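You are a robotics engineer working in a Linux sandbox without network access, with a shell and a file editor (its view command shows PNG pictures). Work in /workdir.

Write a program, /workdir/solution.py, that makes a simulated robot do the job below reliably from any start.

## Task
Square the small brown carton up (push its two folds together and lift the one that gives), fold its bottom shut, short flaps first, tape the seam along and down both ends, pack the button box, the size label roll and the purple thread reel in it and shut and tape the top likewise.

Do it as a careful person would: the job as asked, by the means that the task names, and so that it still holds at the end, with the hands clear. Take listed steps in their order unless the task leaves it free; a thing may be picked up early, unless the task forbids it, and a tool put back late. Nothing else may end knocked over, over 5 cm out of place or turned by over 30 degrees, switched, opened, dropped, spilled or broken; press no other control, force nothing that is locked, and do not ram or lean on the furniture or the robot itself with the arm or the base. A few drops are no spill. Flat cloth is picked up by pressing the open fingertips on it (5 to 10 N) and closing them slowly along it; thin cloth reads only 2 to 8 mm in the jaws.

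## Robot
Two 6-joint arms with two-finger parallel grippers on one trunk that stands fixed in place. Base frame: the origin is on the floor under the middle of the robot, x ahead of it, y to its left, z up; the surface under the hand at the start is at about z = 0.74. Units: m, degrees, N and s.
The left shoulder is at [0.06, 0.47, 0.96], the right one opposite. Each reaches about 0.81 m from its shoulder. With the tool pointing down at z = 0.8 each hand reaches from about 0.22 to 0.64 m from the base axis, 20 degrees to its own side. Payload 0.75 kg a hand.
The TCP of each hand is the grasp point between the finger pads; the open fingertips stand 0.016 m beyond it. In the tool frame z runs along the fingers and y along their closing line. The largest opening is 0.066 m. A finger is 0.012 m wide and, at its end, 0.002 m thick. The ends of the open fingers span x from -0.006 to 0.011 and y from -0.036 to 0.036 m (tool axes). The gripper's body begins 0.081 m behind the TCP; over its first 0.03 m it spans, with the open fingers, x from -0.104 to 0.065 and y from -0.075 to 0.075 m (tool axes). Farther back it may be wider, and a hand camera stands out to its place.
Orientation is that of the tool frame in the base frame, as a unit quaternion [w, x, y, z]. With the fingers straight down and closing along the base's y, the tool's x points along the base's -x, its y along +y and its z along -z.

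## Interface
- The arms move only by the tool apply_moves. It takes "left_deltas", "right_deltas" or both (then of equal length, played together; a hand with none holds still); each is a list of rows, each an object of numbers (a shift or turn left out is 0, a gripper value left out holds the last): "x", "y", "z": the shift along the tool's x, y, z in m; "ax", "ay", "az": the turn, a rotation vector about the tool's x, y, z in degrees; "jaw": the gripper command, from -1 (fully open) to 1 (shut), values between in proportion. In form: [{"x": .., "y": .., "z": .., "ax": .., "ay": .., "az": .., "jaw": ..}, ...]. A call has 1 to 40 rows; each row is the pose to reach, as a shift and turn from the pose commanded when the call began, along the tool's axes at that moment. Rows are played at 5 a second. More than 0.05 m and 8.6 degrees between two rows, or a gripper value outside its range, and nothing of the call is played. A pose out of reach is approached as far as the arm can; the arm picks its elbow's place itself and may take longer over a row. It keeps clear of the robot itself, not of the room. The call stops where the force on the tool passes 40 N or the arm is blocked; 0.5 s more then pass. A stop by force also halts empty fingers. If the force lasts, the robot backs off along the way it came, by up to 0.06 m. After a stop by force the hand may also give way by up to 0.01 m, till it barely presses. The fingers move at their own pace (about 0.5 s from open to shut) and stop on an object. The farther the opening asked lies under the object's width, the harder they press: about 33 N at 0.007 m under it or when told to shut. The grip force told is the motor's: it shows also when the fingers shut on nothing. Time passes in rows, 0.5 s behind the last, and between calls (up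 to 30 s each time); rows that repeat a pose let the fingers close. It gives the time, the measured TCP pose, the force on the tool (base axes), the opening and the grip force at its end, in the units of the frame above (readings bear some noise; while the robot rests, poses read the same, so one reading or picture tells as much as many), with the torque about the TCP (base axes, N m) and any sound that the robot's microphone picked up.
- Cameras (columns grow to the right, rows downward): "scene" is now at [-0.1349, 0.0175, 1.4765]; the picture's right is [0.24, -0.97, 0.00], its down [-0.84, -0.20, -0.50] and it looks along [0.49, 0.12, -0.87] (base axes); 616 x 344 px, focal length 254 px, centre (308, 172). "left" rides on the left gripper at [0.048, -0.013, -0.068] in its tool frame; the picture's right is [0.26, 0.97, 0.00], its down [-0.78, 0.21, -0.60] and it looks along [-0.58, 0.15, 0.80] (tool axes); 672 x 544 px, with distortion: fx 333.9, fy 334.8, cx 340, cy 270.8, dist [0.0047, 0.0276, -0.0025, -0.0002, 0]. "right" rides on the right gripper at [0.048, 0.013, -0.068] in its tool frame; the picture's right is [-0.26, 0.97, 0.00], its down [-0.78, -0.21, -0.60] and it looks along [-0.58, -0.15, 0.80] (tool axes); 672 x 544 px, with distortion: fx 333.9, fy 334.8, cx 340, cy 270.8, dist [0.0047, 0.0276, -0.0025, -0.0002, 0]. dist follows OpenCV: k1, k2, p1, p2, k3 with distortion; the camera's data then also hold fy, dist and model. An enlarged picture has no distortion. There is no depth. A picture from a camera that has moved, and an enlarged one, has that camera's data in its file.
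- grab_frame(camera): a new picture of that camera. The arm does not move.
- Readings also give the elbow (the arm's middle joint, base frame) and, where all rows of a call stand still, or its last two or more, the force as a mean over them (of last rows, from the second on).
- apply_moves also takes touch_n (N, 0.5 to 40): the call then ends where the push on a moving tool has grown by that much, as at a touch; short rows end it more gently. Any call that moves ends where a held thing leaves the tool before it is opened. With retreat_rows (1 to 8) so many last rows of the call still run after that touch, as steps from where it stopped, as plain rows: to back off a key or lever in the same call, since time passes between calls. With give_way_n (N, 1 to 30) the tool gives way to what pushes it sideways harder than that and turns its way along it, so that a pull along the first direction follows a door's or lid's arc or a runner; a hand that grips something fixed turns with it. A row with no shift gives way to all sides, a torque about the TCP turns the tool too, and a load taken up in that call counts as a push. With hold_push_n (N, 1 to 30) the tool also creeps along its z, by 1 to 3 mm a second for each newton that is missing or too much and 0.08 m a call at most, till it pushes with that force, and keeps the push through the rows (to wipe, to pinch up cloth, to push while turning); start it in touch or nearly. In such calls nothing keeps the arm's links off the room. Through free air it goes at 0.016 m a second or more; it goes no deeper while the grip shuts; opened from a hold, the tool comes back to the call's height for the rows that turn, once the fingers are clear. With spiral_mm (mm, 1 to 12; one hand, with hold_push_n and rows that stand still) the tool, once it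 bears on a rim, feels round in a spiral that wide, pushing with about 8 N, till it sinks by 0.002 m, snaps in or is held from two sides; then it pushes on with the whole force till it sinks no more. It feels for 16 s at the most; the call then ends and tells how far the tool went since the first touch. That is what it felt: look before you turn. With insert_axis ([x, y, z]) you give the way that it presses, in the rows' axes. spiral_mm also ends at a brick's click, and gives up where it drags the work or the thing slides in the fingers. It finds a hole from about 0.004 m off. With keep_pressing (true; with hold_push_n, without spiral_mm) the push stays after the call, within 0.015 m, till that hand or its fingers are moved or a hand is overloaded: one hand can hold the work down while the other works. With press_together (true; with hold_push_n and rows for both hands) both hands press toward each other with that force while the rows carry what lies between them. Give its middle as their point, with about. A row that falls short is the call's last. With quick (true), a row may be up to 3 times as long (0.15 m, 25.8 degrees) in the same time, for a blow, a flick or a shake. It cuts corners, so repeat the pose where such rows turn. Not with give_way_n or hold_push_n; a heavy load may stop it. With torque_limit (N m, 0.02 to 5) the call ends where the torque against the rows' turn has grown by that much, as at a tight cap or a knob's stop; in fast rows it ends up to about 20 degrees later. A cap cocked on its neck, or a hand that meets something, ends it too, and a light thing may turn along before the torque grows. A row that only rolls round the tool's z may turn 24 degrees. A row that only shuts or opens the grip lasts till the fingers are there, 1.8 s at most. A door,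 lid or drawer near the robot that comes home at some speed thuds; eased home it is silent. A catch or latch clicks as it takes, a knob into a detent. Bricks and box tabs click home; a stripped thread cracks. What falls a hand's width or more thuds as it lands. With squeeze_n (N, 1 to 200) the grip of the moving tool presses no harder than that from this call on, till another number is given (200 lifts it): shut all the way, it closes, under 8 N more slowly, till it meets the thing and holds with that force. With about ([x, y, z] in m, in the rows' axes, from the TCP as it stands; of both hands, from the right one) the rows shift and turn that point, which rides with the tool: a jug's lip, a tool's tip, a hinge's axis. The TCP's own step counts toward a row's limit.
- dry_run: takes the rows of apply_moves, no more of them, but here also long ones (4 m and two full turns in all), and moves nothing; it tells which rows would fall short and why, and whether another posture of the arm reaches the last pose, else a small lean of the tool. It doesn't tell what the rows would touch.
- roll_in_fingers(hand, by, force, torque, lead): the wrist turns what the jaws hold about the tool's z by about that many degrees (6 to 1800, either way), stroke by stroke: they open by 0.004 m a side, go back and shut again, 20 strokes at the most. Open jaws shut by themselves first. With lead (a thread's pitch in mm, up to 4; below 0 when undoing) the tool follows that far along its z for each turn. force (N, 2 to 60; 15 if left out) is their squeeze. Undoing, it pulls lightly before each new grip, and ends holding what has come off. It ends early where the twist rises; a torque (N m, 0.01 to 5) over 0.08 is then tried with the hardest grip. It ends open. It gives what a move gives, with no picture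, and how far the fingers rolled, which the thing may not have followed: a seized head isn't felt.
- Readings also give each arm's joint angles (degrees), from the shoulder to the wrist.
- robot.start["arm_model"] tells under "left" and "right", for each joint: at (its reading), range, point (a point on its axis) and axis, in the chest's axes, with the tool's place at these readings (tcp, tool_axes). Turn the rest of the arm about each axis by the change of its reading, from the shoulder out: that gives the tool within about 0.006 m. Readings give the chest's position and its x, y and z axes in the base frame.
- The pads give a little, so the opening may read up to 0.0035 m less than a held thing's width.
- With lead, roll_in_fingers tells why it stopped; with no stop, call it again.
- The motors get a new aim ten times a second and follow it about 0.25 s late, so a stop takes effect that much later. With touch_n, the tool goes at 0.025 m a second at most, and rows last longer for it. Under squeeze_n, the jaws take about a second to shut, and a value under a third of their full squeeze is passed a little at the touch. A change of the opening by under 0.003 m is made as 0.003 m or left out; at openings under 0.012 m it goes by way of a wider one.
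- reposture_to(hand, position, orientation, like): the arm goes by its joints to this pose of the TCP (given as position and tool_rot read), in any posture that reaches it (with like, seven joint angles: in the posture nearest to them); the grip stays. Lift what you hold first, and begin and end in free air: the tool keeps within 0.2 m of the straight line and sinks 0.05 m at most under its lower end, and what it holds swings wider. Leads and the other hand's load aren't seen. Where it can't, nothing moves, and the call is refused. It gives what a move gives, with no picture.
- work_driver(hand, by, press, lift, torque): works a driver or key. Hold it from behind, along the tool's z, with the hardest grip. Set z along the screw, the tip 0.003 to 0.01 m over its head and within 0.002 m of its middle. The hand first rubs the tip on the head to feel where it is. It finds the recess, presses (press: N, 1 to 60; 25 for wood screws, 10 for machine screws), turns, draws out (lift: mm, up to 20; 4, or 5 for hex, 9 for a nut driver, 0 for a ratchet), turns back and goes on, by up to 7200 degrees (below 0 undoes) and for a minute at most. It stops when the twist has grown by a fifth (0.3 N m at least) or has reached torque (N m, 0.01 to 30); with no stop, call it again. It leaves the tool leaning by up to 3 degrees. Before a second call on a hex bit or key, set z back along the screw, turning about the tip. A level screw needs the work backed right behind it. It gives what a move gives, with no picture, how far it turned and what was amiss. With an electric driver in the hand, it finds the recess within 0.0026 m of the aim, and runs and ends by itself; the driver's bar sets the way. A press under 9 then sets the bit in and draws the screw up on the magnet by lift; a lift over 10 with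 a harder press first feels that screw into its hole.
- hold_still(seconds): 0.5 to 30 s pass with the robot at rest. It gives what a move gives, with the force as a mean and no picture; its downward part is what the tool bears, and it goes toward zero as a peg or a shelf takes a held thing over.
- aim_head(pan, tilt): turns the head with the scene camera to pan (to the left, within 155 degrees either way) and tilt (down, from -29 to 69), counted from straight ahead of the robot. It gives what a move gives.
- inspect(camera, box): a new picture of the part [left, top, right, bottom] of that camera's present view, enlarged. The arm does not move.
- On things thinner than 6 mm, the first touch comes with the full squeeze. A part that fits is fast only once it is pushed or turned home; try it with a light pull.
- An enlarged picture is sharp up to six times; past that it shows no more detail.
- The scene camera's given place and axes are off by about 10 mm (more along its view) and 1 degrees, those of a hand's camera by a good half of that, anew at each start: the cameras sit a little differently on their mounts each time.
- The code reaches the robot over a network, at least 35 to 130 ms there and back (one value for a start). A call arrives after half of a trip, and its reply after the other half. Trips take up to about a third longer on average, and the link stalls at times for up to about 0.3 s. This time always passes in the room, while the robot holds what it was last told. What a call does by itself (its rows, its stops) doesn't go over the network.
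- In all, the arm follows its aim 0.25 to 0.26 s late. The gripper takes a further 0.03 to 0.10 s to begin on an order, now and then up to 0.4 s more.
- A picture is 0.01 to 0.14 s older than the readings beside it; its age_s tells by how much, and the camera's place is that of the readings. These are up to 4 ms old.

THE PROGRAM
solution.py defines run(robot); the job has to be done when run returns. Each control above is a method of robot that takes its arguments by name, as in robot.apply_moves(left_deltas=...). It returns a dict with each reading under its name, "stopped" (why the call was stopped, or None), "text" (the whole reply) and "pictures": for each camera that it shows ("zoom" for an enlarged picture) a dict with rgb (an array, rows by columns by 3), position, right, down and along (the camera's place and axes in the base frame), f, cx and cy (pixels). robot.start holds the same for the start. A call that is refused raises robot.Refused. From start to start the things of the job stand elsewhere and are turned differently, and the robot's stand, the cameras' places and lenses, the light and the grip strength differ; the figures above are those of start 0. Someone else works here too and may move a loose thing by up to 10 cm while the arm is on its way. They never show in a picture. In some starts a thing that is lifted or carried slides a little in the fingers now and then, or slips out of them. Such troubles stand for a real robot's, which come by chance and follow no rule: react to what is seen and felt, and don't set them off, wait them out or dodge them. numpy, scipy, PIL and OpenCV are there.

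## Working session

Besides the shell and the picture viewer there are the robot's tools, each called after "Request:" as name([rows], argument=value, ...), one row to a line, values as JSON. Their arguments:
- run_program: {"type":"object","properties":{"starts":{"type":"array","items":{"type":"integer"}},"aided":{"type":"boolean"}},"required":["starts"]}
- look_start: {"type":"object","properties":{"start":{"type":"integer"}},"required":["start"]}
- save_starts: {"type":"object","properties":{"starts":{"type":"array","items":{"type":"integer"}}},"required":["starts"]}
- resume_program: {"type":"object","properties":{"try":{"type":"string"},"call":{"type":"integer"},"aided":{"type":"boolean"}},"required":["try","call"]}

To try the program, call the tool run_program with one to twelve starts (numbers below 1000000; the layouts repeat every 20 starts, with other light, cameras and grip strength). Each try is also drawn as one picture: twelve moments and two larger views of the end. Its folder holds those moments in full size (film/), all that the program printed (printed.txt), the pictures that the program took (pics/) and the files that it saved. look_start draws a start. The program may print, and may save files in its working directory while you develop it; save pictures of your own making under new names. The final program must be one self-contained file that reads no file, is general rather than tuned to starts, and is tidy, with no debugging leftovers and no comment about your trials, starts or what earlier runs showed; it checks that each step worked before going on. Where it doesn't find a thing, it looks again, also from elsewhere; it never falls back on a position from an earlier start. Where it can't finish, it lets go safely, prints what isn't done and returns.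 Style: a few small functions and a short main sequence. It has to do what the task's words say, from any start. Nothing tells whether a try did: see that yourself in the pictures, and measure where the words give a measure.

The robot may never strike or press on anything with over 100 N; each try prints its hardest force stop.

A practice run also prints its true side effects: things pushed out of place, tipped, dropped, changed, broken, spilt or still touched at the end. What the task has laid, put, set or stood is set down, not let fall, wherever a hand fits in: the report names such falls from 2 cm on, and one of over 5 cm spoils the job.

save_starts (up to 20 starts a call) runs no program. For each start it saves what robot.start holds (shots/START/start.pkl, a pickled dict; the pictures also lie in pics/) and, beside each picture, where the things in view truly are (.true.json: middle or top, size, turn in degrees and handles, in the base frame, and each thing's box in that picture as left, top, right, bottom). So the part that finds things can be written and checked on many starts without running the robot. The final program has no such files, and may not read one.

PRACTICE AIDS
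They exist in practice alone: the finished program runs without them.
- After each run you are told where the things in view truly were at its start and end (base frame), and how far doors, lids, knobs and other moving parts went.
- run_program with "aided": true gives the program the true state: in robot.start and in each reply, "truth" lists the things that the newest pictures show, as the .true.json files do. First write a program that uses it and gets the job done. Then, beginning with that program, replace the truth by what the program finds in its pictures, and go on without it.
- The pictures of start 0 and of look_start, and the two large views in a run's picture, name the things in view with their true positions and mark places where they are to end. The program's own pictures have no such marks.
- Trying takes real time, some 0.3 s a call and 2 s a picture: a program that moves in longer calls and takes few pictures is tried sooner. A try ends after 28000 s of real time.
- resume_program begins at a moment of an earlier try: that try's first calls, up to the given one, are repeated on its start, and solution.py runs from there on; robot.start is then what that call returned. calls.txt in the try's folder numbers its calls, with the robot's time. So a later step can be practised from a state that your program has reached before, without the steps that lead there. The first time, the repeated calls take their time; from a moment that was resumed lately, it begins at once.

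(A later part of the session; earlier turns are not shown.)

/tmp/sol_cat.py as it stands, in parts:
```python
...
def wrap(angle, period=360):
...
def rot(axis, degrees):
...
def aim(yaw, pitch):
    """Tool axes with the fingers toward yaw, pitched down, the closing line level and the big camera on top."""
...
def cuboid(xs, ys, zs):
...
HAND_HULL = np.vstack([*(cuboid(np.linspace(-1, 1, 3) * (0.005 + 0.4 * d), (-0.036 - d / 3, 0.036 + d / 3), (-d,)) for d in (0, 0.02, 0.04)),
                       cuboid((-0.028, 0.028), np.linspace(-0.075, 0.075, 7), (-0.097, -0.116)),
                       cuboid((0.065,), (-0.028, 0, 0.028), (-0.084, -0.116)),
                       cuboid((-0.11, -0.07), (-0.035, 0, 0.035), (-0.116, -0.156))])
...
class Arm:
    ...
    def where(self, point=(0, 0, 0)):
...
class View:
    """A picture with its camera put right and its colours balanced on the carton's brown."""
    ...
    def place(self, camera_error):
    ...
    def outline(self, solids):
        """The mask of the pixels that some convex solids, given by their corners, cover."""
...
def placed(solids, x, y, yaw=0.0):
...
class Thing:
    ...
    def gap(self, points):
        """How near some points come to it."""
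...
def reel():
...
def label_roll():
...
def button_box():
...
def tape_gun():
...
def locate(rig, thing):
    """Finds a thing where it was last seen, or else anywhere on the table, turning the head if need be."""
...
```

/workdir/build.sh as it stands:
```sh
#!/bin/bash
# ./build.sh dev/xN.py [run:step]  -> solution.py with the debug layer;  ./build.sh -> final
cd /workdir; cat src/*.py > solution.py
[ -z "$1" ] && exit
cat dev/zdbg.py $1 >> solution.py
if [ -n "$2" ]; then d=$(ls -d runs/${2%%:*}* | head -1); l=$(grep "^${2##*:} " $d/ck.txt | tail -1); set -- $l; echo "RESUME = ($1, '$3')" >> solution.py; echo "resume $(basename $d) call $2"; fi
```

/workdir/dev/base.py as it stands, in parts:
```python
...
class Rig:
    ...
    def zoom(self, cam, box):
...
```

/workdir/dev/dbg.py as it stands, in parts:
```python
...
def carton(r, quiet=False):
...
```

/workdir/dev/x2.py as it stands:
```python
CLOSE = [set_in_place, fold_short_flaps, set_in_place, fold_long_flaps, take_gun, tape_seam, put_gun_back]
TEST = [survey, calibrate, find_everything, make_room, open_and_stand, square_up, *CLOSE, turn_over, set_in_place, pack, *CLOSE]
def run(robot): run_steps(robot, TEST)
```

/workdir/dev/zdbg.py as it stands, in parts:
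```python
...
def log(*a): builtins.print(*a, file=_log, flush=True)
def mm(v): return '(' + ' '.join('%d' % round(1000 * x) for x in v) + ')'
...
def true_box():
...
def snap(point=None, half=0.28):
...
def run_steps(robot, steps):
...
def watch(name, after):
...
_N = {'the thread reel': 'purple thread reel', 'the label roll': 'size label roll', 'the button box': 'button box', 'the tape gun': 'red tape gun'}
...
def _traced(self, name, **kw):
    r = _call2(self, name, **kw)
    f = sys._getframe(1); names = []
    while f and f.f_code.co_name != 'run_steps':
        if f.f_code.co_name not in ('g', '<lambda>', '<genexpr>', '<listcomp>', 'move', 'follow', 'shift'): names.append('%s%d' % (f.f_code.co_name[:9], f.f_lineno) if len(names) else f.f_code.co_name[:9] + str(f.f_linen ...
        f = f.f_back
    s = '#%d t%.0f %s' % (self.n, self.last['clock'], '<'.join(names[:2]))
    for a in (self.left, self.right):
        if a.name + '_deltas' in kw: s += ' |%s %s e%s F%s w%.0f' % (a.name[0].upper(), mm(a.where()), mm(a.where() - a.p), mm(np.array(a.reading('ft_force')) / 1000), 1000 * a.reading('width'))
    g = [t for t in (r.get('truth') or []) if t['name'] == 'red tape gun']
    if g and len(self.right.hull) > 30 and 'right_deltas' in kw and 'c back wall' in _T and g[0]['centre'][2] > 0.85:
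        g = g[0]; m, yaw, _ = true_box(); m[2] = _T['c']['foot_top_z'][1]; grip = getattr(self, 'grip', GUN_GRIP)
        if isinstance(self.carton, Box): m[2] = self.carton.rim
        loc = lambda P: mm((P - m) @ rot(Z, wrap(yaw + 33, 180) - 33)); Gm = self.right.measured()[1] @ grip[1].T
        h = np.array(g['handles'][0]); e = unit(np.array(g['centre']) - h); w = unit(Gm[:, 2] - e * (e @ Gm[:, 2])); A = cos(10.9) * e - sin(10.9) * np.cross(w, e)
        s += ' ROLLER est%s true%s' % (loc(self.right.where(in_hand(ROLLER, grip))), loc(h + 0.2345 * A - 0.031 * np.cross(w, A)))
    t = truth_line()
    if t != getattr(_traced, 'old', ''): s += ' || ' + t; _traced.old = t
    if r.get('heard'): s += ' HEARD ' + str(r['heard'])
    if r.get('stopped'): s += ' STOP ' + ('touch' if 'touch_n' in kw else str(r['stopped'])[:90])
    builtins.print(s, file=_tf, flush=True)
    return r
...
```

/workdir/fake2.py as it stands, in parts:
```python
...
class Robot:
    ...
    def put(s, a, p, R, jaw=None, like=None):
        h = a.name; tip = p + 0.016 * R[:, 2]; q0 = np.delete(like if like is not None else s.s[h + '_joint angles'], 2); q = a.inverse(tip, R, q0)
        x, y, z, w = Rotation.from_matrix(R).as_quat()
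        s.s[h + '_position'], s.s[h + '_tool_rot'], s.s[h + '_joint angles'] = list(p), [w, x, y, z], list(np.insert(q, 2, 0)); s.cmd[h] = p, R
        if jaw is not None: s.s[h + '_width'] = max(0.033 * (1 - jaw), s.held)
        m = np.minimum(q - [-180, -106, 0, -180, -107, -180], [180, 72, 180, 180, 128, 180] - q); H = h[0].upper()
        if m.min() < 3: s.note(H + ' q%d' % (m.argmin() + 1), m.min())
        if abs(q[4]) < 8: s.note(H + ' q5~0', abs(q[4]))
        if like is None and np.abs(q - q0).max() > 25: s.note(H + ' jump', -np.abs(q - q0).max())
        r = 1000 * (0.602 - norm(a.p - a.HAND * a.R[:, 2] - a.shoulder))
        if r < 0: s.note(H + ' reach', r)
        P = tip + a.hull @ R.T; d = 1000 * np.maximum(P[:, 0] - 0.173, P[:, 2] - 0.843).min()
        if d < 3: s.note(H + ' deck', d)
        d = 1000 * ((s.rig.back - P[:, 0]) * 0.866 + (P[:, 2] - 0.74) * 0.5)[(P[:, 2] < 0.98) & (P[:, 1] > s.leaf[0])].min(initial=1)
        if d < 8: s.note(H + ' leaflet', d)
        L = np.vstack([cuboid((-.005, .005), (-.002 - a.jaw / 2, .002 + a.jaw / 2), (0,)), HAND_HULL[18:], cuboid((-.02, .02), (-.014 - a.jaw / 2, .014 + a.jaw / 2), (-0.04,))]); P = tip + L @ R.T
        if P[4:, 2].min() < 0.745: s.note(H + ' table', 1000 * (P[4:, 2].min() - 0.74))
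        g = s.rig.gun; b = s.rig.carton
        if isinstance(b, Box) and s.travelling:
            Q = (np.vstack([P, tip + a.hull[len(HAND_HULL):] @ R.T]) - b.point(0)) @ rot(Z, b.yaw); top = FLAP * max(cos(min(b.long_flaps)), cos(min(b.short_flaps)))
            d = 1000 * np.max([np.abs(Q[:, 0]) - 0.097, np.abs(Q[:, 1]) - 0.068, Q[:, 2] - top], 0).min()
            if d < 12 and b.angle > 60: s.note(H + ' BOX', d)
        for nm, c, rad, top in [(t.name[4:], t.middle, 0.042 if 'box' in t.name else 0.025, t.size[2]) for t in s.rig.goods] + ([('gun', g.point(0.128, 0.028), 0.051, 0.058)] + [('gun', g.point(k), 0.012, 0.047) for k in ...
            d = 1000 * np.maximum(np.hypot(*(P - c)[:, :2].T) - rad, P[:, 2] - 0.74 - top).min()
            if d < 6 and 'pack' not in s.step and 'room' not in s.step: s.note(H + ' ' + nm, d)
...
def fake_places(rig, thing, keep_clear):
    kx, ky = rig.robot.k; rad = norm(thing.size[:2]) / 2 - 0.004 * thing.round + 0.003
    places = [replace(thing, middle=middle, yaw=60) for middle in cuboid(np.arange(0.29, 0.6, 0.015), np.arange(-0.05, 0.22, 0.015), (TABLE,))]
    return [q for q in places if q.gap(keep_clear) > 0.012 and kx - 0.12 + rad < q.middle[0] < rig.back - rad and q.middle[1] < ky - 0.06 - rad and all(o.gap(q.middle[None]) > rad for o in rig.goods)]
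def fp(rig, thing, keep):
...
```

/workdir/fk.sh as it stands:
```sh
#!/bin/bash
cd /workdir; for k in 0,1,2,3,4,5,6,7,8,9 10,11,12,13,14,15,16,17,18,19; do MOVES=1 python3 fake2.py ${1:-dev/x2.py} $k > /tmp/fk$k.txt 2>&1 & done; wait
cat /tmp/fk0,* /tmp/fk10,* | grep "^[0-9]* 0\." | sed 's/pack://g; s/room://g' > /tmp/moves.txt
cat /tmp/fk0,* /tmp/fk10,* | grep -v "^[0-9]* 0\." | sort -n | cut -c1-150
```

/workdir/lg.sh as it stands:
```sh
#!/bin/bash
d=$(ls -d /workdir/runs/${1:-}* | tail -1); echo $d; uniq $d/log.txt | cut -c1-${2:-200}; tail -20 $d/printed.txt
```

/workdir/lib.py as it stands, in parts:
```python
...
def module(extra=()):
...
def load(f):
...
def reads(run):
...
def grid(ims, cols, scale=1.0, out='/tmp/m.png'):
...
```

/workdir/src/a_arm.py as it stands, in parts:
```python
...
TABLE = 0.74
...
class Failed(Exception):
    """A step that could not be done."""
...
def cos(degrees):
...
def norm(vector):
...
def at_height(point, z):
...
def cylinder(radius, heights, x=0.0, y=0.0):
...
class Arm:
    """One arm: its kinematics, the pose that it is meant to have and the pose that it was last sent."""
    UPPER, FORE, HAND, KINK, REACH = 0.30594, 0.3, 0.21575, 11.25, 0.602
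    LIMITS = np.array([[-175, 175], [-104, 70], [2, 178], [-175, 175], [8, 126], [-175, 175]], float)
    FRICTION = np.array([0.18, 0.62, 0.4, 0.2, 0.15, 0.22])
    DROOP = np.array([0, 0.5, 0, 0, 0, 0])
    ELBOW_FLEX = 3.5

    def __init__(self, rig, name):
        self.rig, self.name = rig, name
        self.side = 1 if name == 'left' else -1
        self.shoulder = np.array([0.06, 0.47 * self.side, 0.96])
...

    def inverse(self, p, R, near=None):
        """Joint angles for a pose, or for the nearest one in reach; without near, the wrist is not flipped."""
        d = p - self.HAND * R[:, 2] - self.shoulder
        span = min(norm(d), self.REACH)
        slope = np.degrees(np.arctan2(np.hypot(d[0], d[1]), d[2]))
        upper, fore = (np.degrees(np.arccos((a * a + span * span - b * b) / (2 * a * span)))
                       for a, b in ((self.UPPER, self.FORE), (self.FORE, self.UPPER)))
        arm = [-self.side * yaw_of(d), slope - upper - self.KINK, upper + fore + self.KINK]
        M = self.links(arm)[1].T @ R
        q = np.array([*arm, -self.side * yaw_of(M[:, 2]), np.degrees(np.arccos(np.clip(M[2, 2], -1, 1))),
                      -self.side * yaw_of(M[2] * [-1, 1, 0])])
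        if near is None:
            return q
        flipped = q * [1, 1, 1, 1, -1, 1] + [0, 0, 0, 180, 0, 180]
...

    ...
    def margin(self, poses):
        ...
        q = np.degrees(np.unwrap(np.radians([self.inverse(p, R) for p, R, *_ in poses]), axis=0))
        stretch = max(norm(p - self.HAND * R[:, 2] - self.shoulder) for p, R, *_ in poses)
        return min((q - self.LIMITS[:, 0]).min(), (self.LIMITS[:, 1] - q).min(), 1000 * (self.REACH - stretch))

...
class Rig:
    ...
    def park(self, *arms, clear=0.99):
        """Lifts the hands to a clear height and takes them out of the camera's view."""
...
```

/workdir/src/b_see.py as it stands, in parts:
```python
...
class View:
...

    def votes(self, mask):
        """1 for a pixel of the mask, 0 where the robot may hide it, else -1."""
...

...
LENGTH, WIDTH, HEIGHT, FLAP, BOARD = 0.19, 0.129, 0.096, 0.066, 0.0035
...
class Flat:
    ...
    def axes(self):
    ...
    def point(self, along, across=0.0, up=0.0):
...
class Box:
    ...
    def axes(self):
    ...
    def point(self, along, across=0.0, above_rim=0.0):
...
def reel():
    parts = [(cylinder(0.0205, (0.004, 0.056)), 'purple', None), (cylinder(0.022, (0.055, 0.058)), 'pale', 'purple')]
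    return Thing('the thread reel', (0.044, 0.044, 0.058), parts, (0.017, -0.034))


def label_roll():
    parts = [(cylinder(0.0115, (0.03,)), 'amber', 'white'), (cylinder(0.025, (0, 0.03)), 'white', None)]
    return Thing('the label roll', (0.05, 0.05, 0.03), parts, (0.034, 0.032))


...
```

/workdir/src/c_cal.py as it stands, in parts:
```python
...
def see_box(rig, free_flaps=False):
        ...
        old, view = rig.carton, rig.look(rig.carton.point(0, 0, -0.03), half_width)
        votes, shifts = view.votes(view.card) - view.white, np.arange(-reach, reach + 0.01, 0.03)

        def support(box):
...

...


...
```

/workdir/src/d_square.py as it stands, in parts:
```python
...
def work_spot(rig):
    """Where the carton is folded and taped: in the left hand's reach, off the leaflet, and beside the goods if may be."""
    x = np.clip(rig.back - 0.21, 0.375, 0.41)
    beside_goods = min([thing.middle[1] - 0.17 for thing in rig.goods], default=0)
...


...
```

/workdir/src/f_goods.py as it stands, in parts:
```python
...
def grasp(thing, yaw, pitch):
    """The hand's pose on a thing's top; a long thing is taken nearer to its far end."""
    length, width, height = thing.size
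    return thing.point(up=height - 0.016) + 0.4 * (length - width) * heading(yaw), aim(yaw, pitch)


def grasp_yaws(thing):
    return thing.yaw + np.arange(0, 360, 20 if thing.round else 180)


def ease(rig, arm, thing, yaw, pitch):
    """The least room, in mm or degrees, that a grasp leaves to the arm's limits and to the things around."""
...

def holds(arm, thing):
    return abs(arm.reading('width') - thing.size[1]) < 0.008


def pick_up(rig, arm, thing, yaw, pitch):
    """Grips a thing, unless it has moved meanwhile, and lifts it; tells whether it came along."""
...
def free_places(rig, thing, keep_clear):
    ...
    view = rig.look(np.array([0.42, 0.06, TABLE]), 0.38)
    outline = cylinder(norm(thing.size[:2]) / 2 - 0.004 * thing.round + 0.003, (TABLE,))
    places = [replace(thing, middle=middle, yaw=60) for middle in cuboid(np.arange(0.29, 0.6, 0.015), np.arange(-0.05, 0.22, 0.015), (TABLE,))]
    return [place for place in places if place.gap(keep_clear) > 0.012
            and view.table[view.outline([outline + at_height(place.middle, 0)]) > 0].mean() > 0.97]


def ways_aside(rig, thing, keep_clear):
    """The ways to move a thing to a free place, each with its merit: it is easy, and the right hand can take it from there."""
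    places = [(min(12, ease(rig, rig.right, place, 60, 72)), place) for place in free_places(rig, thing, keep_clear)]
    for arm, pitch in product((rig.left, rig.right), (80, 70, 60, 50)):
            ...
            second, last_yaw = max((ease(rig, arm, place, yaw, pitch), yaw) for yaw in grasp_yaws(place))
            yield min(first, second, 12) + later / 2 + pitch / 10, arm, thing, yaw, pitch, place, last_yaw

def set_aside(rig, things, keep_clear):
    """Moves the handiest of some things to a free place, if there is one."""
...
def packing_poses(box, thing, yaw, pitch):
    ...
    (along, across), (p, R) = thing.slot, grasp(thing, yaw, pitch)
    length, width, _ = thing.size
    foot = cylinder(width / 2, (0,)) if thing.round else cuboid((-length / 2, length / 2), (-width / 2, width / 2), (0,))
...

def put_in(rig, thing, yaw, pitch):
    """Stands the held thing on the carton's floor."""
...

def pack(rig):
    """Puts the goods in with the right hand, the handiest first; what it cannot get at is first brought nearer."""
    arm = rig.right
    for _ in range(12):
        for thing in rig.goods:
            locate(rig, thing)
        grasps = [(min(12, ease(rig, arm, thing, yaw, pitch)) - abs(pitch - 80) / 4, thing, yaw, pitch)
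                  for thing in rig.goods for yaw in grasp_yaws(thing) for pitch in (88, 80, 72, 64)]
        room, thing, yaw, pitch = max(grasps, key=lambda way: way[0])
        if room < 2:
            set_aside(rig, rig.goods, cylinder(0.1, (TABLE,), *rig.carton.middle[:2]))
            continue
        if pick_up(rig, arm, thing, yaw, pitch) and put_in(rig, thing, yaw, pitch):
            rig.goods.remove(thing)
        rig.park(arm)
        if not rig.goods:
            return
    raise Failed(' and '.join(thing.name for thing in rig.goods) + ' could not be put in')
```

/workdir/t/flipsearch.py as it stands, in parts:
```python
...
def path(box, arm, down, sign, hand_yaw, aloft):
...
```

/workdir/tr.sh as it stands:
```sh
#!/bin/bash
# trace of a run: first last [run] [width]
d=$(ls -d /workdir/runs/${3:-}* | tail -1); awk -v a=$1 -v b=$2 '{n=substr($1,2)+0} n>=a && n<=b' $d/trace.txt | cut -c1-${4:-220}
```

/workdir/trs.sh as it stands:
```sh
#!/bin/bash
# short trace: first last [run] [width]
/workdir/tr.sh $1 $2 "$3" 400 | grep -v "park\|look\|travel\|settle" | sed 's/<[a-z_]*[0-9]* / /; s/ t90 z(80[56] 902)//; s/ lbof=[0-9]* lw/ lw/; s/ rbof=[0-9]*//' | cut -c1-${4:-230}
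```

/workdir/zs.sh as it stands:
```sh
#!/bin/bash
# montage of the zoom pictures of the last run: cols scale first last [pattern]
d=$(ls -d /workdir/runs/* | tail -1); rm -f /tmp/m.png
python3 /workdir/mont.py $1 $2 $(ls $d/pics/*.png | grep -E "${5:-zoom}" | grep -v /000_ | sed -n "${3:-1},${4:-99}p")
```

```bash
cd /workdir && python3 - <<'E'
s=open('/workdir/src/a_arm.py').read()
s=s.replace('''        d = p - self.HAND * R[:, 2] - self.shoulder
        span = min(norm(d), self.REACH)
        slope = np.degrees(np.arctan2(np.hypot(d[0], d[1]), d[2]))
''','''        d, slope, spare = self.stretch(p, R)
        span = norm(d) + min(0, spare)
''')
s=s.replace('''    def inverse(self, p, R, near=None):''','''    def stretch(self, p, R):
        """The way from the shoulder to the wrist, its angle from upright, and how much farther the arm would reach."""
        d = p - self.HAND * R[:, 2] - self.shoulder
        slope = np.degrees(np.arccos(d[2] / norm(d)))
        return d, slope, min(self.REACH, (self.UPPER + self.FORE) * cos(max(0, slope - 81))) - norm(d)

    def inverse(self, p, R, near=None):''')
s=s.replace('''        stretch = max(norm(p - self.HAND * R[:, 2] - self.shoulder) for p, R, *_ in poses)
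        return min((q - self.LIMITS[:, 0]).min(), (self.LIMITS[:, 1] - q).min(), 1000 * (self.REACH - stretch))''','''        spare = min(self.stretch(p, R)[2] for p, R, *_ in poses)
        return min((q - self.LIMITS[:, 0]).min(), (self.LIMITS[:, 1] - q).min(), 1000 * spare)''')
s=s.replace("[-104, 70]","[-104, 100]")
open('/workdir/src/a_arm.py','w').write(s)

s=open('/workdir/src/f_goods.py').read()
s=s.replace('''def holds(arm, thing):''','''def packing_grasp(rig, thing, yaws):
    """The right hand's best grasp that is steep enough to stand the thing in the carton: (ease, yaw, pitch)."""
    return max((min(12, ease(rig, rig.right, thing, yaw, pitch)) - abs(pitch - 80) / 4, yaw, pitch)
               for yaw in yaws for pitch in (88, 80, 72, 64))


def holds(arm, thing):''')
s=s.replace("(min(12, ease(rig, rig.right, place, 60, 72)), place)","(packing_grasp(rig, place, [place.yaw])[0], place)")
s=s.replace("yield min(first, second, 12) + later / 2 + pitch / 10,","yield min(first, second, later + 3, 10) + later / 4 + pitch / 10,")
s=s.replace('''    outline = cylinder(norm(thing.size[:2]) / 2 - 0.004 * thing.round + 0.003, (TABLE,))
''','''    bare = view.table | (view.outline(placed([1.1 * solid for solid, _, _ in thing.parts], *thing.middle[:2], thing.yaw)) > 0)
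    foot = cylinder(0.62 * thing.size[0], (0,))
''')
s=s.replace('''    return [place for place in places if place.gap(keep_clear) > 0.012
            and view.table[view.outline([outline + at_height(place.middle, 0)]) > 0].mean() > 0.97]''','''    return [place for place in places if place.gap(keep_clear) > 0.012 and bare[view.outline([place.middle + foot]) > 0].mean() > 0.97]''')
a=s.index('def pack(rig)')
s=s[:a]+'''def pack(rig):
    """Puts the goods in with the right hand, the handiest first; what it cannot get at is first brought nearer."""
    least_ease = 2
    for _ in range(12):
        for thing in rig.goods:
            locate(rig, thing)
        (room, yaw, pitch), thing = max(((packing_grasp(rig, t, grasp_yaws(t)), t) for t in rig.goods), key=lambda pair: pair[0])
        if room < least_ease:
            set_aside(rig, rig.goods, cylinder(0.1, (TABLE,), *rig.carton.middle[:2]))
            least_ease -= 3
            continue
        if pick_up(rig, rig.right, thing, yaw, pitch) and put_in(rig, thing, yaw, pitch):
            rig.goods.remove(thing)
            least_ease = 2
        rig.park(rig.right)
        if not rig.goods:
            return
    raise Failed(' and '.join(thing.name for thing in rig.goods) + ' could not be put in')
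'''
open('/workdir/src/f_goods.py','w').write(s)
s=open('/workdir/fake2.py').read()
s=s.replace("rad = norm(thing.size[:2]) / 2 - 0.004 * thing.round + 0.003","rad = 0.62 * thing.size[0]").replace("> rad for o in rig.goods)","> rad for o in rig.goods if o is not thing)")
s=s.replace("r = 1000 * (0.602 - norm(a.p - a.HAND * a.R[:, 2] - a.shoulder))","r = 1000 * a.stretch(a.p, a.R)[2]")
open('/workdir/fake2.py','w').write(s)
s=open('/workdir/src/d_square.py').read()
s=s.replace("np.clip(rig.back - 0.21, 0.375, 0.41)","np.clip(rig.back - 0.21, 0.355, 0.41)")
open('/workdir/src/d_square.py','w').write(s)
E
./fk.sh | grep -v "L table\|15pack.*reach"; cut -c1-200 /tmp/moves.txt | grep "^1[1239] \|^[67] "
```

```text
park                 L reach          -5 lay 13 @L reach | lays 13 lines L reach
t=1265
t=1269
3make_room           L reach         -19 lay 12 @1309 | lays 12,13 lines 1309,T1316
4open_and_stand      L button box      2 lay 19 @878 | lays 17,19 lines 878,880
4open_and_stand      L button box     -4 lay 5 @880 | lays 1,4,5,6,7,9 lines 878,880,884
4open_and_stand      L deck            0 lay 18 @876 | lays 18 lines 876,877
4open_and_stand      L q2              2 lay 12 @878 | lays 12,13 lines 878,880,884
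4open_and_stand      L reach          -8 lay 13 @880 | lays 12,13 lines 878,880
4open_and_stand      R gun            -3 lay 2 @899 | lays 2 lines 897,899
11tape_seam          L q2              2 lay 6 @1180 | lays 6 lines 1180,1184
11tape_seam          L reach          -3 lay 6 @1184 | lays 6 lines 1179,1180,1184
13turn_over          L thread reel     6 lay 17 @1258 | lays 17 lines 1258
15pack               L leaflet       -22 lay 8 @1307 | lays 1,4,7,8 lines 1307,1308,1309
15pack               L leaflet       -58 lay 13 @1307 | lays 10,11,13 lines 1304,1307,1308,1309
15pack               L q2              3 lay 8 @1307 | lays 8 lines 1307,1308
19fold_long_flaps    R BOX            11 lay 13 @P1069 | lays 12,13,14,16 lines P1069
19fold_long_flaps    R BOX            11 lay 5 @P1069 | lays 3,5,8 lines P1069
21tape_seam          L q2              2 lay 11 @1180 | lays 11,12,13,14,19 lines 1180,1184
21tape_seam          L q2              2 lay 5 @1180 | lays 5,6 lines 1179,1180,1184
21tape_seam          L reach          -8 lay 12 @1180 | lays 11,12,13,14,19 lines 1180
21tape_seam          L reach         -14 lay 6 @1180 | lays 5,6 lines 1179,1180,1184
6 0.21 rt(507,40)y60 p64 e15 ll(498,131)y-107 p80 e51 rl(425,99)y40 p64 e12 lb(369,50)y-152 p70 e18 rb(410,69)y60 p72 e12
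7 0.36 ll(447,230)y70 p80 e48 rl(320,99)y80 p80 e12 lb(323,178)y-37 p80 e23 rb(350,99)y60 p72 e16 lt(593,256)y-7 p70 e12 rt(320,99)y80 p80 e13
11 0.31 ll(542,146)y-45 p80 e36 rl(365,99)y60 p72 e18 lb(450,182)y-127 p80 e50 rb(380,114)y60 p64 e13 lt(683,195)y0 p50 e29 rt(365,99)y60 p72 e18
12 0.11 [l spot gap -9 n22] ll(367,-63)y-65 p80 e24 rl(425,-20)y-40 p80 e13 rt(520,-57)y71 p80 e18 rb(328,20)y15 p64 e8
13 0.11 [t spot gap -12 n36] [l spot gap -1 n33] lt(391,-43)y-58 p80 e29 [l spot gap -1 n28] ll(294,-40)y-121 p80 e27 rt(320,9)y-40 p80 e16 rl(410,-20)y-60 p80 e14 lb(572,3)y-18 p50 e12 rb(395,-5)y60 
19 0.31 lb(383,146)y-133 p80 e39 rb(380,114)y60 p64 e13 lt(589,133)y-42 p80 e13 rt(365,99)y60 p72 e18 ll(491,146)y-116 p80 e52 rl(365,99)y60 p72 e18
```

```bash
cd /workdir && sed -i 's/np.clip(rig.back - 0.21, 0.355, 0.41)/np.clip(rig.back - 0.19, 0.355, 0.41)/' src/d_square.py && cat > dev/x7.py <<'E'
def refresh(rig):
    new = [tape_gun(), button_box(), reel(), label_roll()]
    for n, o in zip(new, [rig.gun] + rig.goods): n.middle, n.yaw = o.middle, o.yaw
    rig.gun, rig.goods = new[0], new[1:]; rig.spot = work_spot(rig); rig.left.hull = rig.right.hull = HAND_HULL
def look(rig): snap(half=0.2)
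def _sd(r, rig, arm, thing, *a):
    snap(); t = _T.get(_N[thing.name]); c, yaw, _ = true_box()
    log('    set_down', r, thing.name, mm(t['centre']), 'in box', mm((np.array(t['centre']) - c) @ rot(Z, wrap(yaw + 33, 180) - 33)), t.get('tilt'), t['yaw'])
watch('set_down', _sd)
TEST = [None] * 15 + [refresh, set_in_place, pack, look, set_in_place, fold_short_flaps, look]
def run(robot): run_steps(robot, TEST)
E
sed -i "s/len(self.right.hull) > 30/len(self.right.hull) > len(HAND_HULL)/" dev/zdbg.py
./build.sh dev/x7.py 071:15
```

```text
resume 071_start6 call 323
```

Request:
resume_program(try="071_start6", call=323, aided=true)

```text
start 6: the program ran to its end; ended at 1006 s after 80 calls; force stops 0; side effects: parcel buttons is still touched; picture: runs/072_start6/film.png
truly, at the start (base frame, m): small brown carton middle [0.477, -0.115, 0.742], turned -90.0 degrees; button box middle [0.369, 0.05, 0.756], turned -152.0 degrees; small brown carton inside top [0.435, -0.115, 0.808], turned -90.0 degrees; size label roll middle [0.498, 0.131, 0.755], turned 73.0 degrees; purple thread reel middle [0.507, 0.04, 0.769], turned -40.0 degrees; small brown carton left bottom flap middle [0.4, -0.085, 0.748], turned to 0.0 degrees (shut 90.0, open 0.0); small brown carton front bottom flap middle [0.396, -0.115, 0.742], turned to 0.0 degrees (shut 90.0, open 0.0); small brown carton back bottom flap middle [0.396, -0.245, 0.75], turned to 0.0 degrees (shut 90.0, open 0.0); green thumb knob middle [0.449, 0.21, 0.757], turned -90.0 degrees; small brown carton left wall middle [0.477, -0.085, 0.748], turned to 2.0 degrees (shut 90.0, open 0.0); blue thumb knob middle [0.501, 0.21, 0.757], turned -90.0 degrees; tension spring middle [0.449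, 0.26, 0.757], turned -90.0 degrees; small brown carton back wall middle [0.477, -0.245, 0.75], turned to 178.0 degrees (shut 90.0, open 0.0); tension spring middle [0.501, 0.26, 0.757], turned -90.0 degrees; yellow thumb knob middle [0.553, 0.21, 0.757], turned -90.0 degrees; spring peg board middle [0.527, 0.235, 0.747], turned -90.0 degrees
truly, at the end (base frame, m): small brown carton middle [0.366, -0.199, 0.79], turned 144.0 degrees; button box middle [0.4, -0.138, 0.97], turned -122.0 degrees; size label roll middle [0.498, 0.131, 0.755], turned 73.0 degrees; purple thread reel middle [0.388, -0.186, 0.775], turned 144.0 degrees; small brown carton back top flap middle [0.439, -0.088, 0.873], turned to -1.3 degrees (shut 90.0, open 0.0); small brown carton front top flap middle [0.365, -0.201, 0.871], turned to -0.6 degrees (shut 90.0, open 0.0); small brown carton right top flap middle [0.322, -0.088, 0.868], turned to -1.0 degrees (shut 90.0, open 0.0); small brown carton left top flap middle [0.48, -0.201, 0.868], turned to 0.0 degrees (shut 90.0, open 0.0); small brown carton back wall middle [0.439, -0.088, 0.792], turned to 92.5 degrees (shut 90.0, open 0.0); small brown carton right wall middle [0.324, -0.087, 0.791], turned to 87.5 degrees (shut 90.0, open 0.0); small brown carton left wall middle [0.481, -0.2, 0.791], turned to 87.5 degrees (shut 90.0, open 0.0); small brown carton back bottom flap middle [0.42, -0.114, 0.743], turned to 90.0 degrees (shut 90.0, open 0.0); small brown carton right bottom flap middle [0.352, -0.105, 0.747], turned to 89.6 degrees (shut 90.0, open 0.0); small brown carton front bottom flap middle [0.385, -0.172, 0.742], turned to 89.1 degrees (shut 90.0, open 0.0); small brown carton left bottom flap middle [0.454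, -0.181, 0.747], turned to 89.6 degrees (shut 90.0, open 0.0); carton leaflet middle [0.736, -0.16, 0.873], turned -90.0 degrees
truly, parts that move: small brown carton left bottom flap turns from 90 (shut) to 0 (open) degrees: 0 at the start, 0 to 90.2 on the way, 89.6 at the end; small brown carton front bottom flap turns from 90 (shut) to 0 (open) degrees: 0 at the start, 0 to 89.2 on the way, 89.1 at the end; small brown carton back bottom flap turns from 90 (shut) to 0 (open) degrees: 0 at the start, 0 to 90.4 on the way, 90 at the end; small brown carton left wall turns from 90 (shut) to 0 (open) degrees: 2 at the start, 2 to 87.7 on the way, 87.5 at the end; small brown carton back wall turns from 90 (shut) to 0 (open) degrees: 178 at the start, 92.5 to 178 on the way, 92.5 at the end; small brown carton right bottom flap turns from 90 (shut) to 0 (open) degrees: 88.4 at the start, 88.4 to 90 on the way, 89.6 at the end; small brown carton right top flap turns from 90 (shut) to 0 (open) degrees: -1.1 at the start, -1.1 to -1 on the way, -1 at the end; small brown carton front top flap turns from 90 (shut) to 0 (open) degrees: 1 at the start, -0.6 to 1.6 on the way, -0.6 at the end
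```

```bash
cd /workdir && ./lg.sh | cut -c1-200 | grep -v "true (" ; ./trs.sh 325 410 072 150 | grep -v "grip2\|wait"; ./zs.sh 3 0.7 2 30; ls runs/072*/pics/*zoom.png | wc -l
```

```text
/workdir/runs/072_start6
== 15 refresh #323 t=840
== 16 set_in_place #323 t=840
    box #324 (408 -132) yaw -134.2 angle 95.1 flaps [0. 0.] err (-3 2) -1.2 true angle 87.5
    box #336 (409 -129) yaw -212.2 angle 90.2 flaps [0. 0.] err (1 2) -0.2 true angle 87.5
== 17 pack #336 t=873
    the button box (371 51) 28 err (2 1)
    the thread reel (509 41) 17 err (2 1)
    the label roll (502 134) 5 err (4 3)
    box #352 (410 -129) yaw -32.1 angle 89.5 flaps [0. 0.] err (2 2) -0.1 true angle 87.5
    set_down True the thread reel (388 -186 775) in box (13 -43 -16) 6 144.0
    the button box (372 51) 27 err (3 1)
    the label roll (501 133) -3 err (3 2)
    set_down True the button box (348 54 756) in box (-160 128 -35) 0 -118.0
    the button box (351 55) 62 err (3 1)
    the button box (351 55) 61 err (3 1)
    the label roll (502 134) -66 err (4 3)
Traceback (most recent call last):
  File "solution.py", line 1471, in run_steps
    step(rig); tr()
    ~~~~^^^^^
  File "solution.py", line 1399, in pack
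    if pick_up(rig, rig.right, thing, yaw, pitch) and put_in(rig, thing, yaw, pitch):
                                                      ~~~~~~^^^^^^^^^^^^^^^^^^^^^^^^
  File "solution.py", line 1382, in put_in
    box = see_box(rig)
  File "solution.py", line 1479, in g
    r = f(*a, **k); after(r, *a, **k); return r
  File "solution.py", line 798, in see_box
    raise Failed('the carton was lost from sight')
<run_path>.Failed: the carton was lost from sight

#326 t848 set_in_pl989 |R (456 -175 863) e(-3 -2 -6) F(1 0 3) w50
#330 t858 set_in_pl992 |R (380 -188 871) e(1 -1 2) F(1 -1 4) w2 || (375 -189 793) y148 t91 z(744 843) babof=90 fbof=89 lw=88
#332 t863 set_in_pl994 |R (380 -188 941) e(1 -1 1) F(1 0 -4) w45
#342 t885 pick_up1299 |R (503 40 829) e(-6 -1 -13) F(-13 -14 1) w66
#347 t889 pick_up1302 |R (508 41 784) e(-1 0 2) F(2 2 3) w66
#349 t896 pick_up1304 |R (493 22 963) e(-16 -19 -12) F(12 12 -1) w41
#354 t909 set_down1312 |R (405 -165 963) e(-1 -2 -8) F(8 9 1) w41
#356 t916 set_down1314 |R (396 -176 808) e(-2 -1 1) F(1 2 2) w40 || (366 -199 790) y144 t89 z(742 838) babof=90 fbof=89 lw=88
#357 t917 set_down1314 |R (396 -176 795) e(-2 -1 1) F(0 2 3) w40
#359 t923 set_down1317 |R (405 -163 971) e(0 0 0) F(-10 -8 -3) w54
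#370 t946 pick_up1299 |L (361 49 808) e(-2 3 -8) F(1 -2 4) w66
#374 t950 pick_up1302 |L (362 46 760) e(0 -1 4) F(1 -1 4) w66
#376 t957 pick_up1304 |L (364 43 977) e(2 -3 2) F(-12 13 -5) w47
#378 t961 set_down1312 |L (342 49 828) e(-3 4 -8) F(1 -1 3) w47
#381 t966 set_down1314 |L (344 44 758) e(-1 -2 4) F(1 0 6) w47
#383 t970 set_down1317 |L (344 44 835) e(0 -1 -1) F(1 -1 -5) w58
#392 t988 pick_up1299 |R (351 62 806) e(-5 -3 -10) F(0 1 4) w66
#397 t992 pick_up1302 |R (355 64 756) e(-1 -1 0) F(0 -2 4) w66
#399 t1000 pick_up1304 |R (348 49 963) e(-8 -16 -12) F(6 11 -1) w47
21
```

```bash
cd /workdir && python3 - <<'E'
import sys; sys.path.insert(0,'/workdir'); from lib import *
S=module(); globals().update({k:v for k,v in vars(S).items() if not k.startswith('__')})
fs=sorted(glob.glob('runs/072_start6/pics/*zoom.png')); L=reads('runs/072_start6'); r,T,name,ce,cg,lo,ro=L[400]
ims=[cv2.imread(f) for f in fs]
def masks(f):
    v=View(load(f),ce,cg); m=np.ascontiguousarray(v.picture['rgb'][:,:,::-1])//3; m[v.card]=(0,128,255); m[v.robot]=(90,0,0); m[v.table]=(0,160,0); return m
grid([ims[7],ims[10],ims[-2],masks(fs[7]),masks(fs[10]),masks(fs[-2])],3,0.85)
E
```

```text
(no output)
```

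View /tmp/m.png

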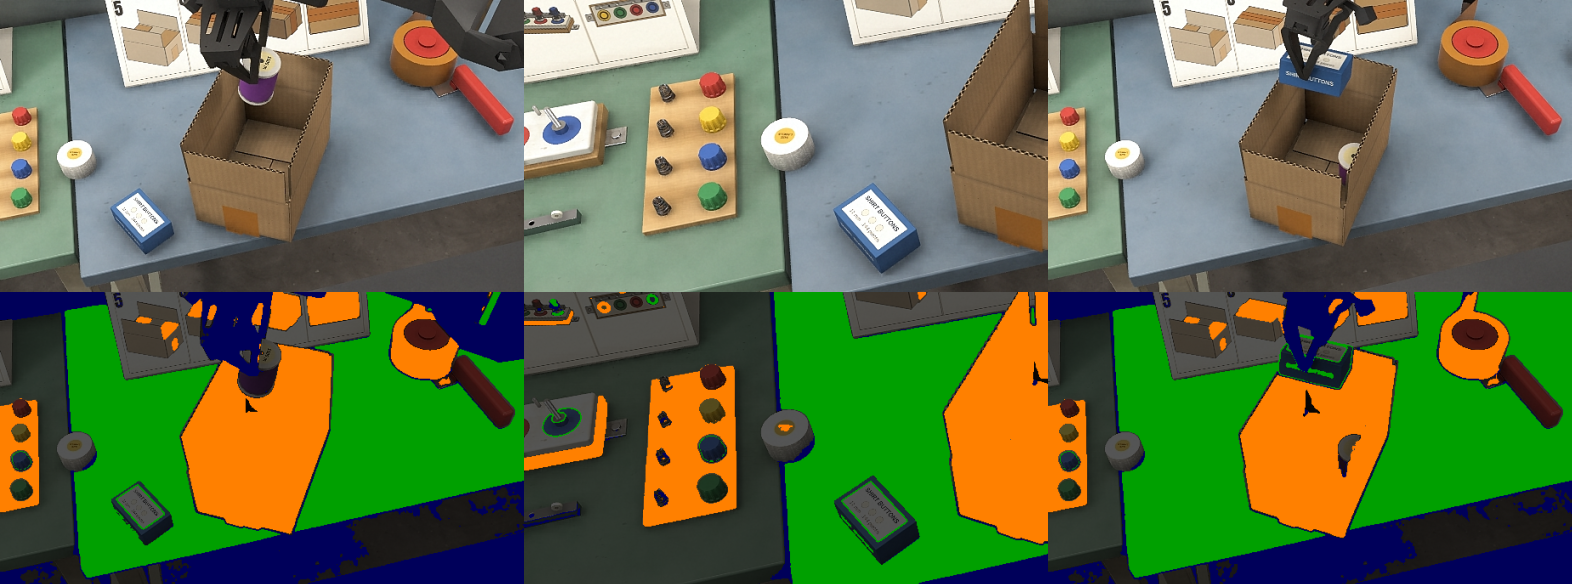

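```bash
cd /workdir
python3 - <<'E'
s=open('/workdir/src/f_goods.py').read()
a=s.index('    length, width, _ = thing.size'); b=s.index('def put_in')
s=s[:a]+'''    length, width, height = thing.size
    body = cylinder(width / 2, (0, height)) if thing.round else cuboid((-length / 2, length / 2), (-width / 2, width / 2), (0, height))
    body = (placed([body], *thing.middle[:2], thing.yaw)[0] - p) @ R
    for slack in (0, 8, -8):
        R = rot(box.axes[1], -np.degrees(6.2 * along)) @ aim(box.yaw + np.copysign(90, across) + slack, 79)
        yield at_height(box.point(along, across) - R @ body.mean(0), TABLE + 2 * BOARD + 0.001 - (body @ R[2]).min()), R


'''+s[b:]
s=s.replace("    foot = cylinder(0.62 * thing.size[0], (0,))\n","    foot = np.vstack([cylinder(0.6 * thing.size[0], (0,)), cylinder(0.02, (0,), -0.035)])\n")
open('/workdir/src/f_goods.py','w').write(s)
s=open('/workdir/src/b_see.py').read()
s=s.replace("(0.017, -0.034)","(0.017, -0.031)").replace("(0.034, 0.032)","(0.034, 0.031)")
open('/workdir/src/b_see.py','w').write(s)
s=open('/workdir/src/c_cal.py').read()
s=s.replace('''        votes, shifts = view.votes(view.card) - view.white, np.arange''','''        view.hide(rig.right.where() + cuboid(*[(-0.04, 0.04)] * 3))
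        votes, shifts = view.votes(view.card) - view.white, np.arange''')
s=s.replace("> 0.87:","> 0.85:")
open('/workdir/src/c_cal.py','w').write(s)
s=open('/workdir/src/b_see.py').read()
s=s.replace('''    def votes(self, mask):''','''    def hide(self, solid):
        """Counts what lies within a solid's outline as part of the robot."""
        hidden = self.outline([solid]) > 0
        self.robot, self.white = self.robot | hidden, self.white & ~hidden

    def votes(self, mask):''')
open('/workdir/src/b_see.py','w').write(s)
s=open('/workdir/fake2.py').read()
s=s.replace("kx - 0.12 + rad < q.middle[0]","max(0.25, kx - 0.17) + 0.055 < q.middle[0]")
open('/workdir/fake2.py','w').write(s)
E
./build.sh dev/x7.py 072:17
```

```text
resume 072_start6 call 336
```

Request:
resume_program(try="072_start6", call=336, aided=true)

```text
start 6: the program ran to its end; ended at 1269 s after 165 calls; force stops 0; side effects: none; picture: runs/073_start6/film.png
truly, at the start (base frame, m): small brown carton middle [0.477, -0.115, 0.742], turned -90.0 degrees; button box middle [0.369, 0.05, 0.756], turned -152.0 degrees; small brown carton inside top [0.435, -0.115, 0.808], turned -90.0 degrees; size label roll middle [0.498, 0.131, 0.755], turned 73.0 degrees; purple thread reel middle [0.507, 0.04, 0.769], turned -40.0 degrees; small brown carton left bottom flap middle [0.4, -0.085, 0.748], turned to 0.0 degrees (shut 90.0, open 0.0); small brown carton front bottom flap middle [0.396, -0.115, 0.742], turned to 0.0 degrees (shut 90.0, open 0.0); small brown carton back bottom flap middle [0.396, -0.245, 0.75], turned to 0.0 degrees (shut 90.0, open 0.0); green thumb knob middle [0.449, 0.21, 0.757], turned -90.0 degrees; small brown carton left wall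 middle [0.477, -0.085, 0.748], turned to 2.0 degrees (shut 90.0, open 0.0); blue thumb knob middle [0.501, 0.21, 0.757], turned -90.0 degrees; tension spring middle [0.449, 0.26, 0.757], turned -90.0 degrees; small brown carton back wall middle [0.477, -0.245, 0.75], turned to 178.0 degrees (shut 90.0, open 0.0); tension spring middle [0.501, 0.26, 0.757], turned -90.0 degrees; yellow thumb knob middle [0.553, 0.21, 0.757], turned -90.0 degrees; spring peg board middle [0.527, 0.235, 0.747], turned -90.0 degrees
truly, at the end (base frame, m): small brown carton middle [0.367, -0.186, 0.792], turned 145.0 degrees; button box middle [0.376, -0.089, 0.764], turned -123.0 degrees; size label roll middle [0.45, -0.12, 0.762], turned 27.0 degrees; purple thread reel middle [0.394, -0.166, 0.775], turned 161.0 degrees; tension spring middle [0.449, 0.26, 0.757], turned -90.0 degrees; eyelet bar middle [0.462, 0.44, 0.75], turned -88.0 degrees; green thumb knob middle [0.449, 0.21, 0.757], turned -90.0 degrees; tension spring middle [0.501, 0.26, 0.757], turned -90.0 degrees; small brown carton front top flap middle [0.368, -0.185, 0.873], turned to 0.5 degrees (shut 90.0, open 0.0); blue thumb knob middle [0.501, 0.21, 0.757], turned -90.0 degrees; red tape gun middle [0.535, -0.455, 0.769], turned 10.0 degrees; spring peg board middle [0.527, 0.235, 0.747], turned -90.0 degrees; tension spring middle [0.553, 0.26, 0.757], turned -90.0 degrees
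truly, parts that move: small brown carton left bottom flap turns from 90 (shut) to 0 (open) degrees: 0 at the start, 0 to 89.7 on the way, 89.6 at the end; small brown carton front bottom flap turns from 90 (shut) to 0 (open) degrees: 0 at the start, 0 to 89.2 on the way, 89.2 at the end; small brown carton back bottom flap turns from 90 (shut) to 0 (open) degrees: 0 at the start, 0 to 90 on the way, 89.5 at the end; small brown carton left wall turns from 90 (shut) to 0 (open) degrees: 2 at the start, 2 to 87.5 on the way, 87.5 at the end; small brown carton back wall turns from 90 (shut) to 0 (open) degrees: 178 at the start, 92.5 to 178 on the way, 92.5 at the end; small brown carton right top flap turns from 90 (shut) to 0 (open) degrees: -1 at the start, -1 to 145.1 on the way, 87.6 at the end; small brown carton right wall turns from 90 (shut) to 0 (open) degrees: 87.5 at the start, 87.5 to 87.5 on the way, 87.5 at the end; small brown carton front top flap turns from 90 (shut) to 0 (open) degrees: 1.4 at the start, -0.4 to 1.4 on the way, 0.5 at the end
```

```bash
cd /workdir && ./lg.sh | cut -c1-200 | grep -v "true (\|the.*err" ; ./trs.sh 337 510 073 150 | grep "set_down131[45]\|fold_sh\|bend" | cut -c1-170; ls runs/073*/pics/*zoom.png | wc -l; grep -c . runs/073*/trace.txt; python3 - <<'E'
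import sys; sys.path.insert(0,'/workdir'); from lib import *
fs=sorted(glob.glob('runs/073_start6/pics/*zoom.png'))
grid([cv2.imread(f) for f in (fs[-5],fs[-2],fs[-1])],3,0.85)
E
```

```text
/workdir/runs/073_start6
== 17 pack #336 t=873
    box #352 (411 -130) yaw -32.2 angle 88.2 flaps [0. 0.] err (3 1) -0.2 true angle 87.5
    set_down True the thread reel (402 -172 775) in box (16 -35 -16) 6 162.0
    set_down True the button box (348 54 756) in box (-152 125 -35) 0 -119.0
    box #401 (408 -133) yaw -31.6 angle 89.6 flaps [0. 0.] err (0 0) 1.4 true angle 87.5
    set_down True the button box (381 -95 764) in box (-43 18 -27) 1 -121.0
    set_down True the label roll (362 69 755) in box (-148 145 -36) 0 13.0
    box #448 (407 -134) yaw -31.3 angle 90.2 flaps [0. 0.] err (0 0) 1.7 true angle 87.5
    set_down True the label roll (455 -122 762) in box (33 34 -29) 1 30.0
== 18 look #459 t=1120
== 19 set_in_place #460 t=1120
    box #461 (408 -133) yaw -32.2 angle 91.9 flaps [0. 0.] err (-1 0) 0.8 true angle 87.5
== 20 fold_short_flaps #461 t=1120
    box #462 (408 -133) yaw -32.1 angle 91.7 flaps [0. 0.] err (-1 0) 0.9 true angle 87.5
    box #480 (399 -125) yaw -32.3 angle 89.7 flaps [0. 0.] err (0 1) 0.7 true angle 87.5
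== 21 look #499 t=1268
== end #500 t=1268
#464 t1129 bend_flap1023 |R (334 -73 871) e(-2 -3 -7) F(1 1 3) w45
#468 t1139 bend_flap1026 |R (385 -97 819) e(-1 4 5) F(8 8 1) w41 || (370 -187 791) y146 t90 z(743 839) babof=90 fbof=89 lw=88 rtf=114
#469 t1142 fold_shor1035 |R (384 -100 872) e(-2 1 -2) F(1 1 -5) w40 || (370 -187 792) y146 t91 z(744 840) babof=90 fbof=89 lw=88 rtf=58
#470 t1143 fold_shor1037 |R (344 -75 879) e(-1 0 -1) F(8 9 -2) w66
#472 t1146 fold_shor1039 |R (347 -75 807) e(1 1 6) F(0 2 7) w66 || (370 -187 792) y146 t91 z(744 840) babof=90 fbof=89 lw=88 rtf=121
#477 t1187 fold_shor1044 |R (345 -78 867) e(0 -2 -5) F(0 1 -4) w50 || (365 -184 792) y147 t91 z(744 840) babof=90 fbof=89 lw=88 rtf=88
#482 t1202 bend_flap1023 |R (485 -165 871) e(-3 -2 -7) F(2 1 4) w45
#486 t1213 bend_flap1026 |R (441 -133 821) e(4 -2 7) F(-7 -6 4) w40 || (362 -179 792) y146 t91 z(744 840) babof=90 fbof=89 lbof=90 ltf=115 lw=88 rtf=8
#487 t1215 fold_shor1035 |R (438 -133 872) e(1 -1 -2) F(1 1 -5) w40 || (362 -179 792) y146 t91 z(744 840) babof=90 fbof=89 lbof=90 ltf=58 lw=88 rtf=88
#488 t1216 fold_shor1037 |R (478 -159 881) e(1 -2 0) F(-10 -8 -2) w66
#490 t1219 fold_shor1039 |R (477 -154 806) e(-1 3 4) F(0 1 6) w66 || (362 -179 792) y146 t91 z(744 840) babof=90 fbof=89 lbof=90 ltf=122 lw=88 rtf=88
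#497 t1260 fold_shor1044 |R (479 -160 865) e(1 -3 -6) F(1 0 -6) w50 || (367 -186 792) y145 t91 z(744 840) babof=90 fbof=89 lbof=90 ltf=86 lw=88 rtf=88
33
165
```

View /tmp/m.png

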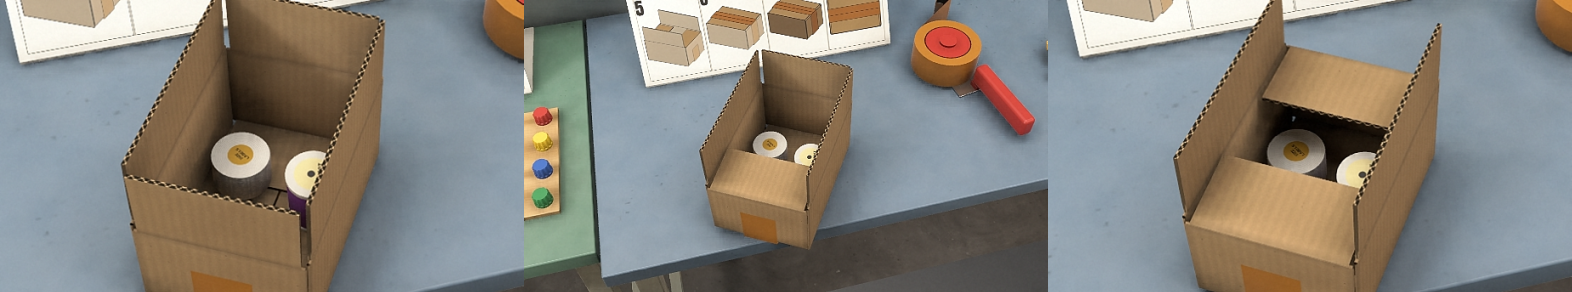

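```bash
cd /workdir
cat > dev/x8.py <<'E'
def look(rig): snap(half=0.2)
TEST = [None] * 22 + [set_in_place, fold_long_flaps, take_gun, tape_seam, put_gun_back, look]
def run(robot): run_steps(robot, TEST)
E
./build.sh dev/x8.py 073:22
```

```text
resume 073_start6 call 500
```

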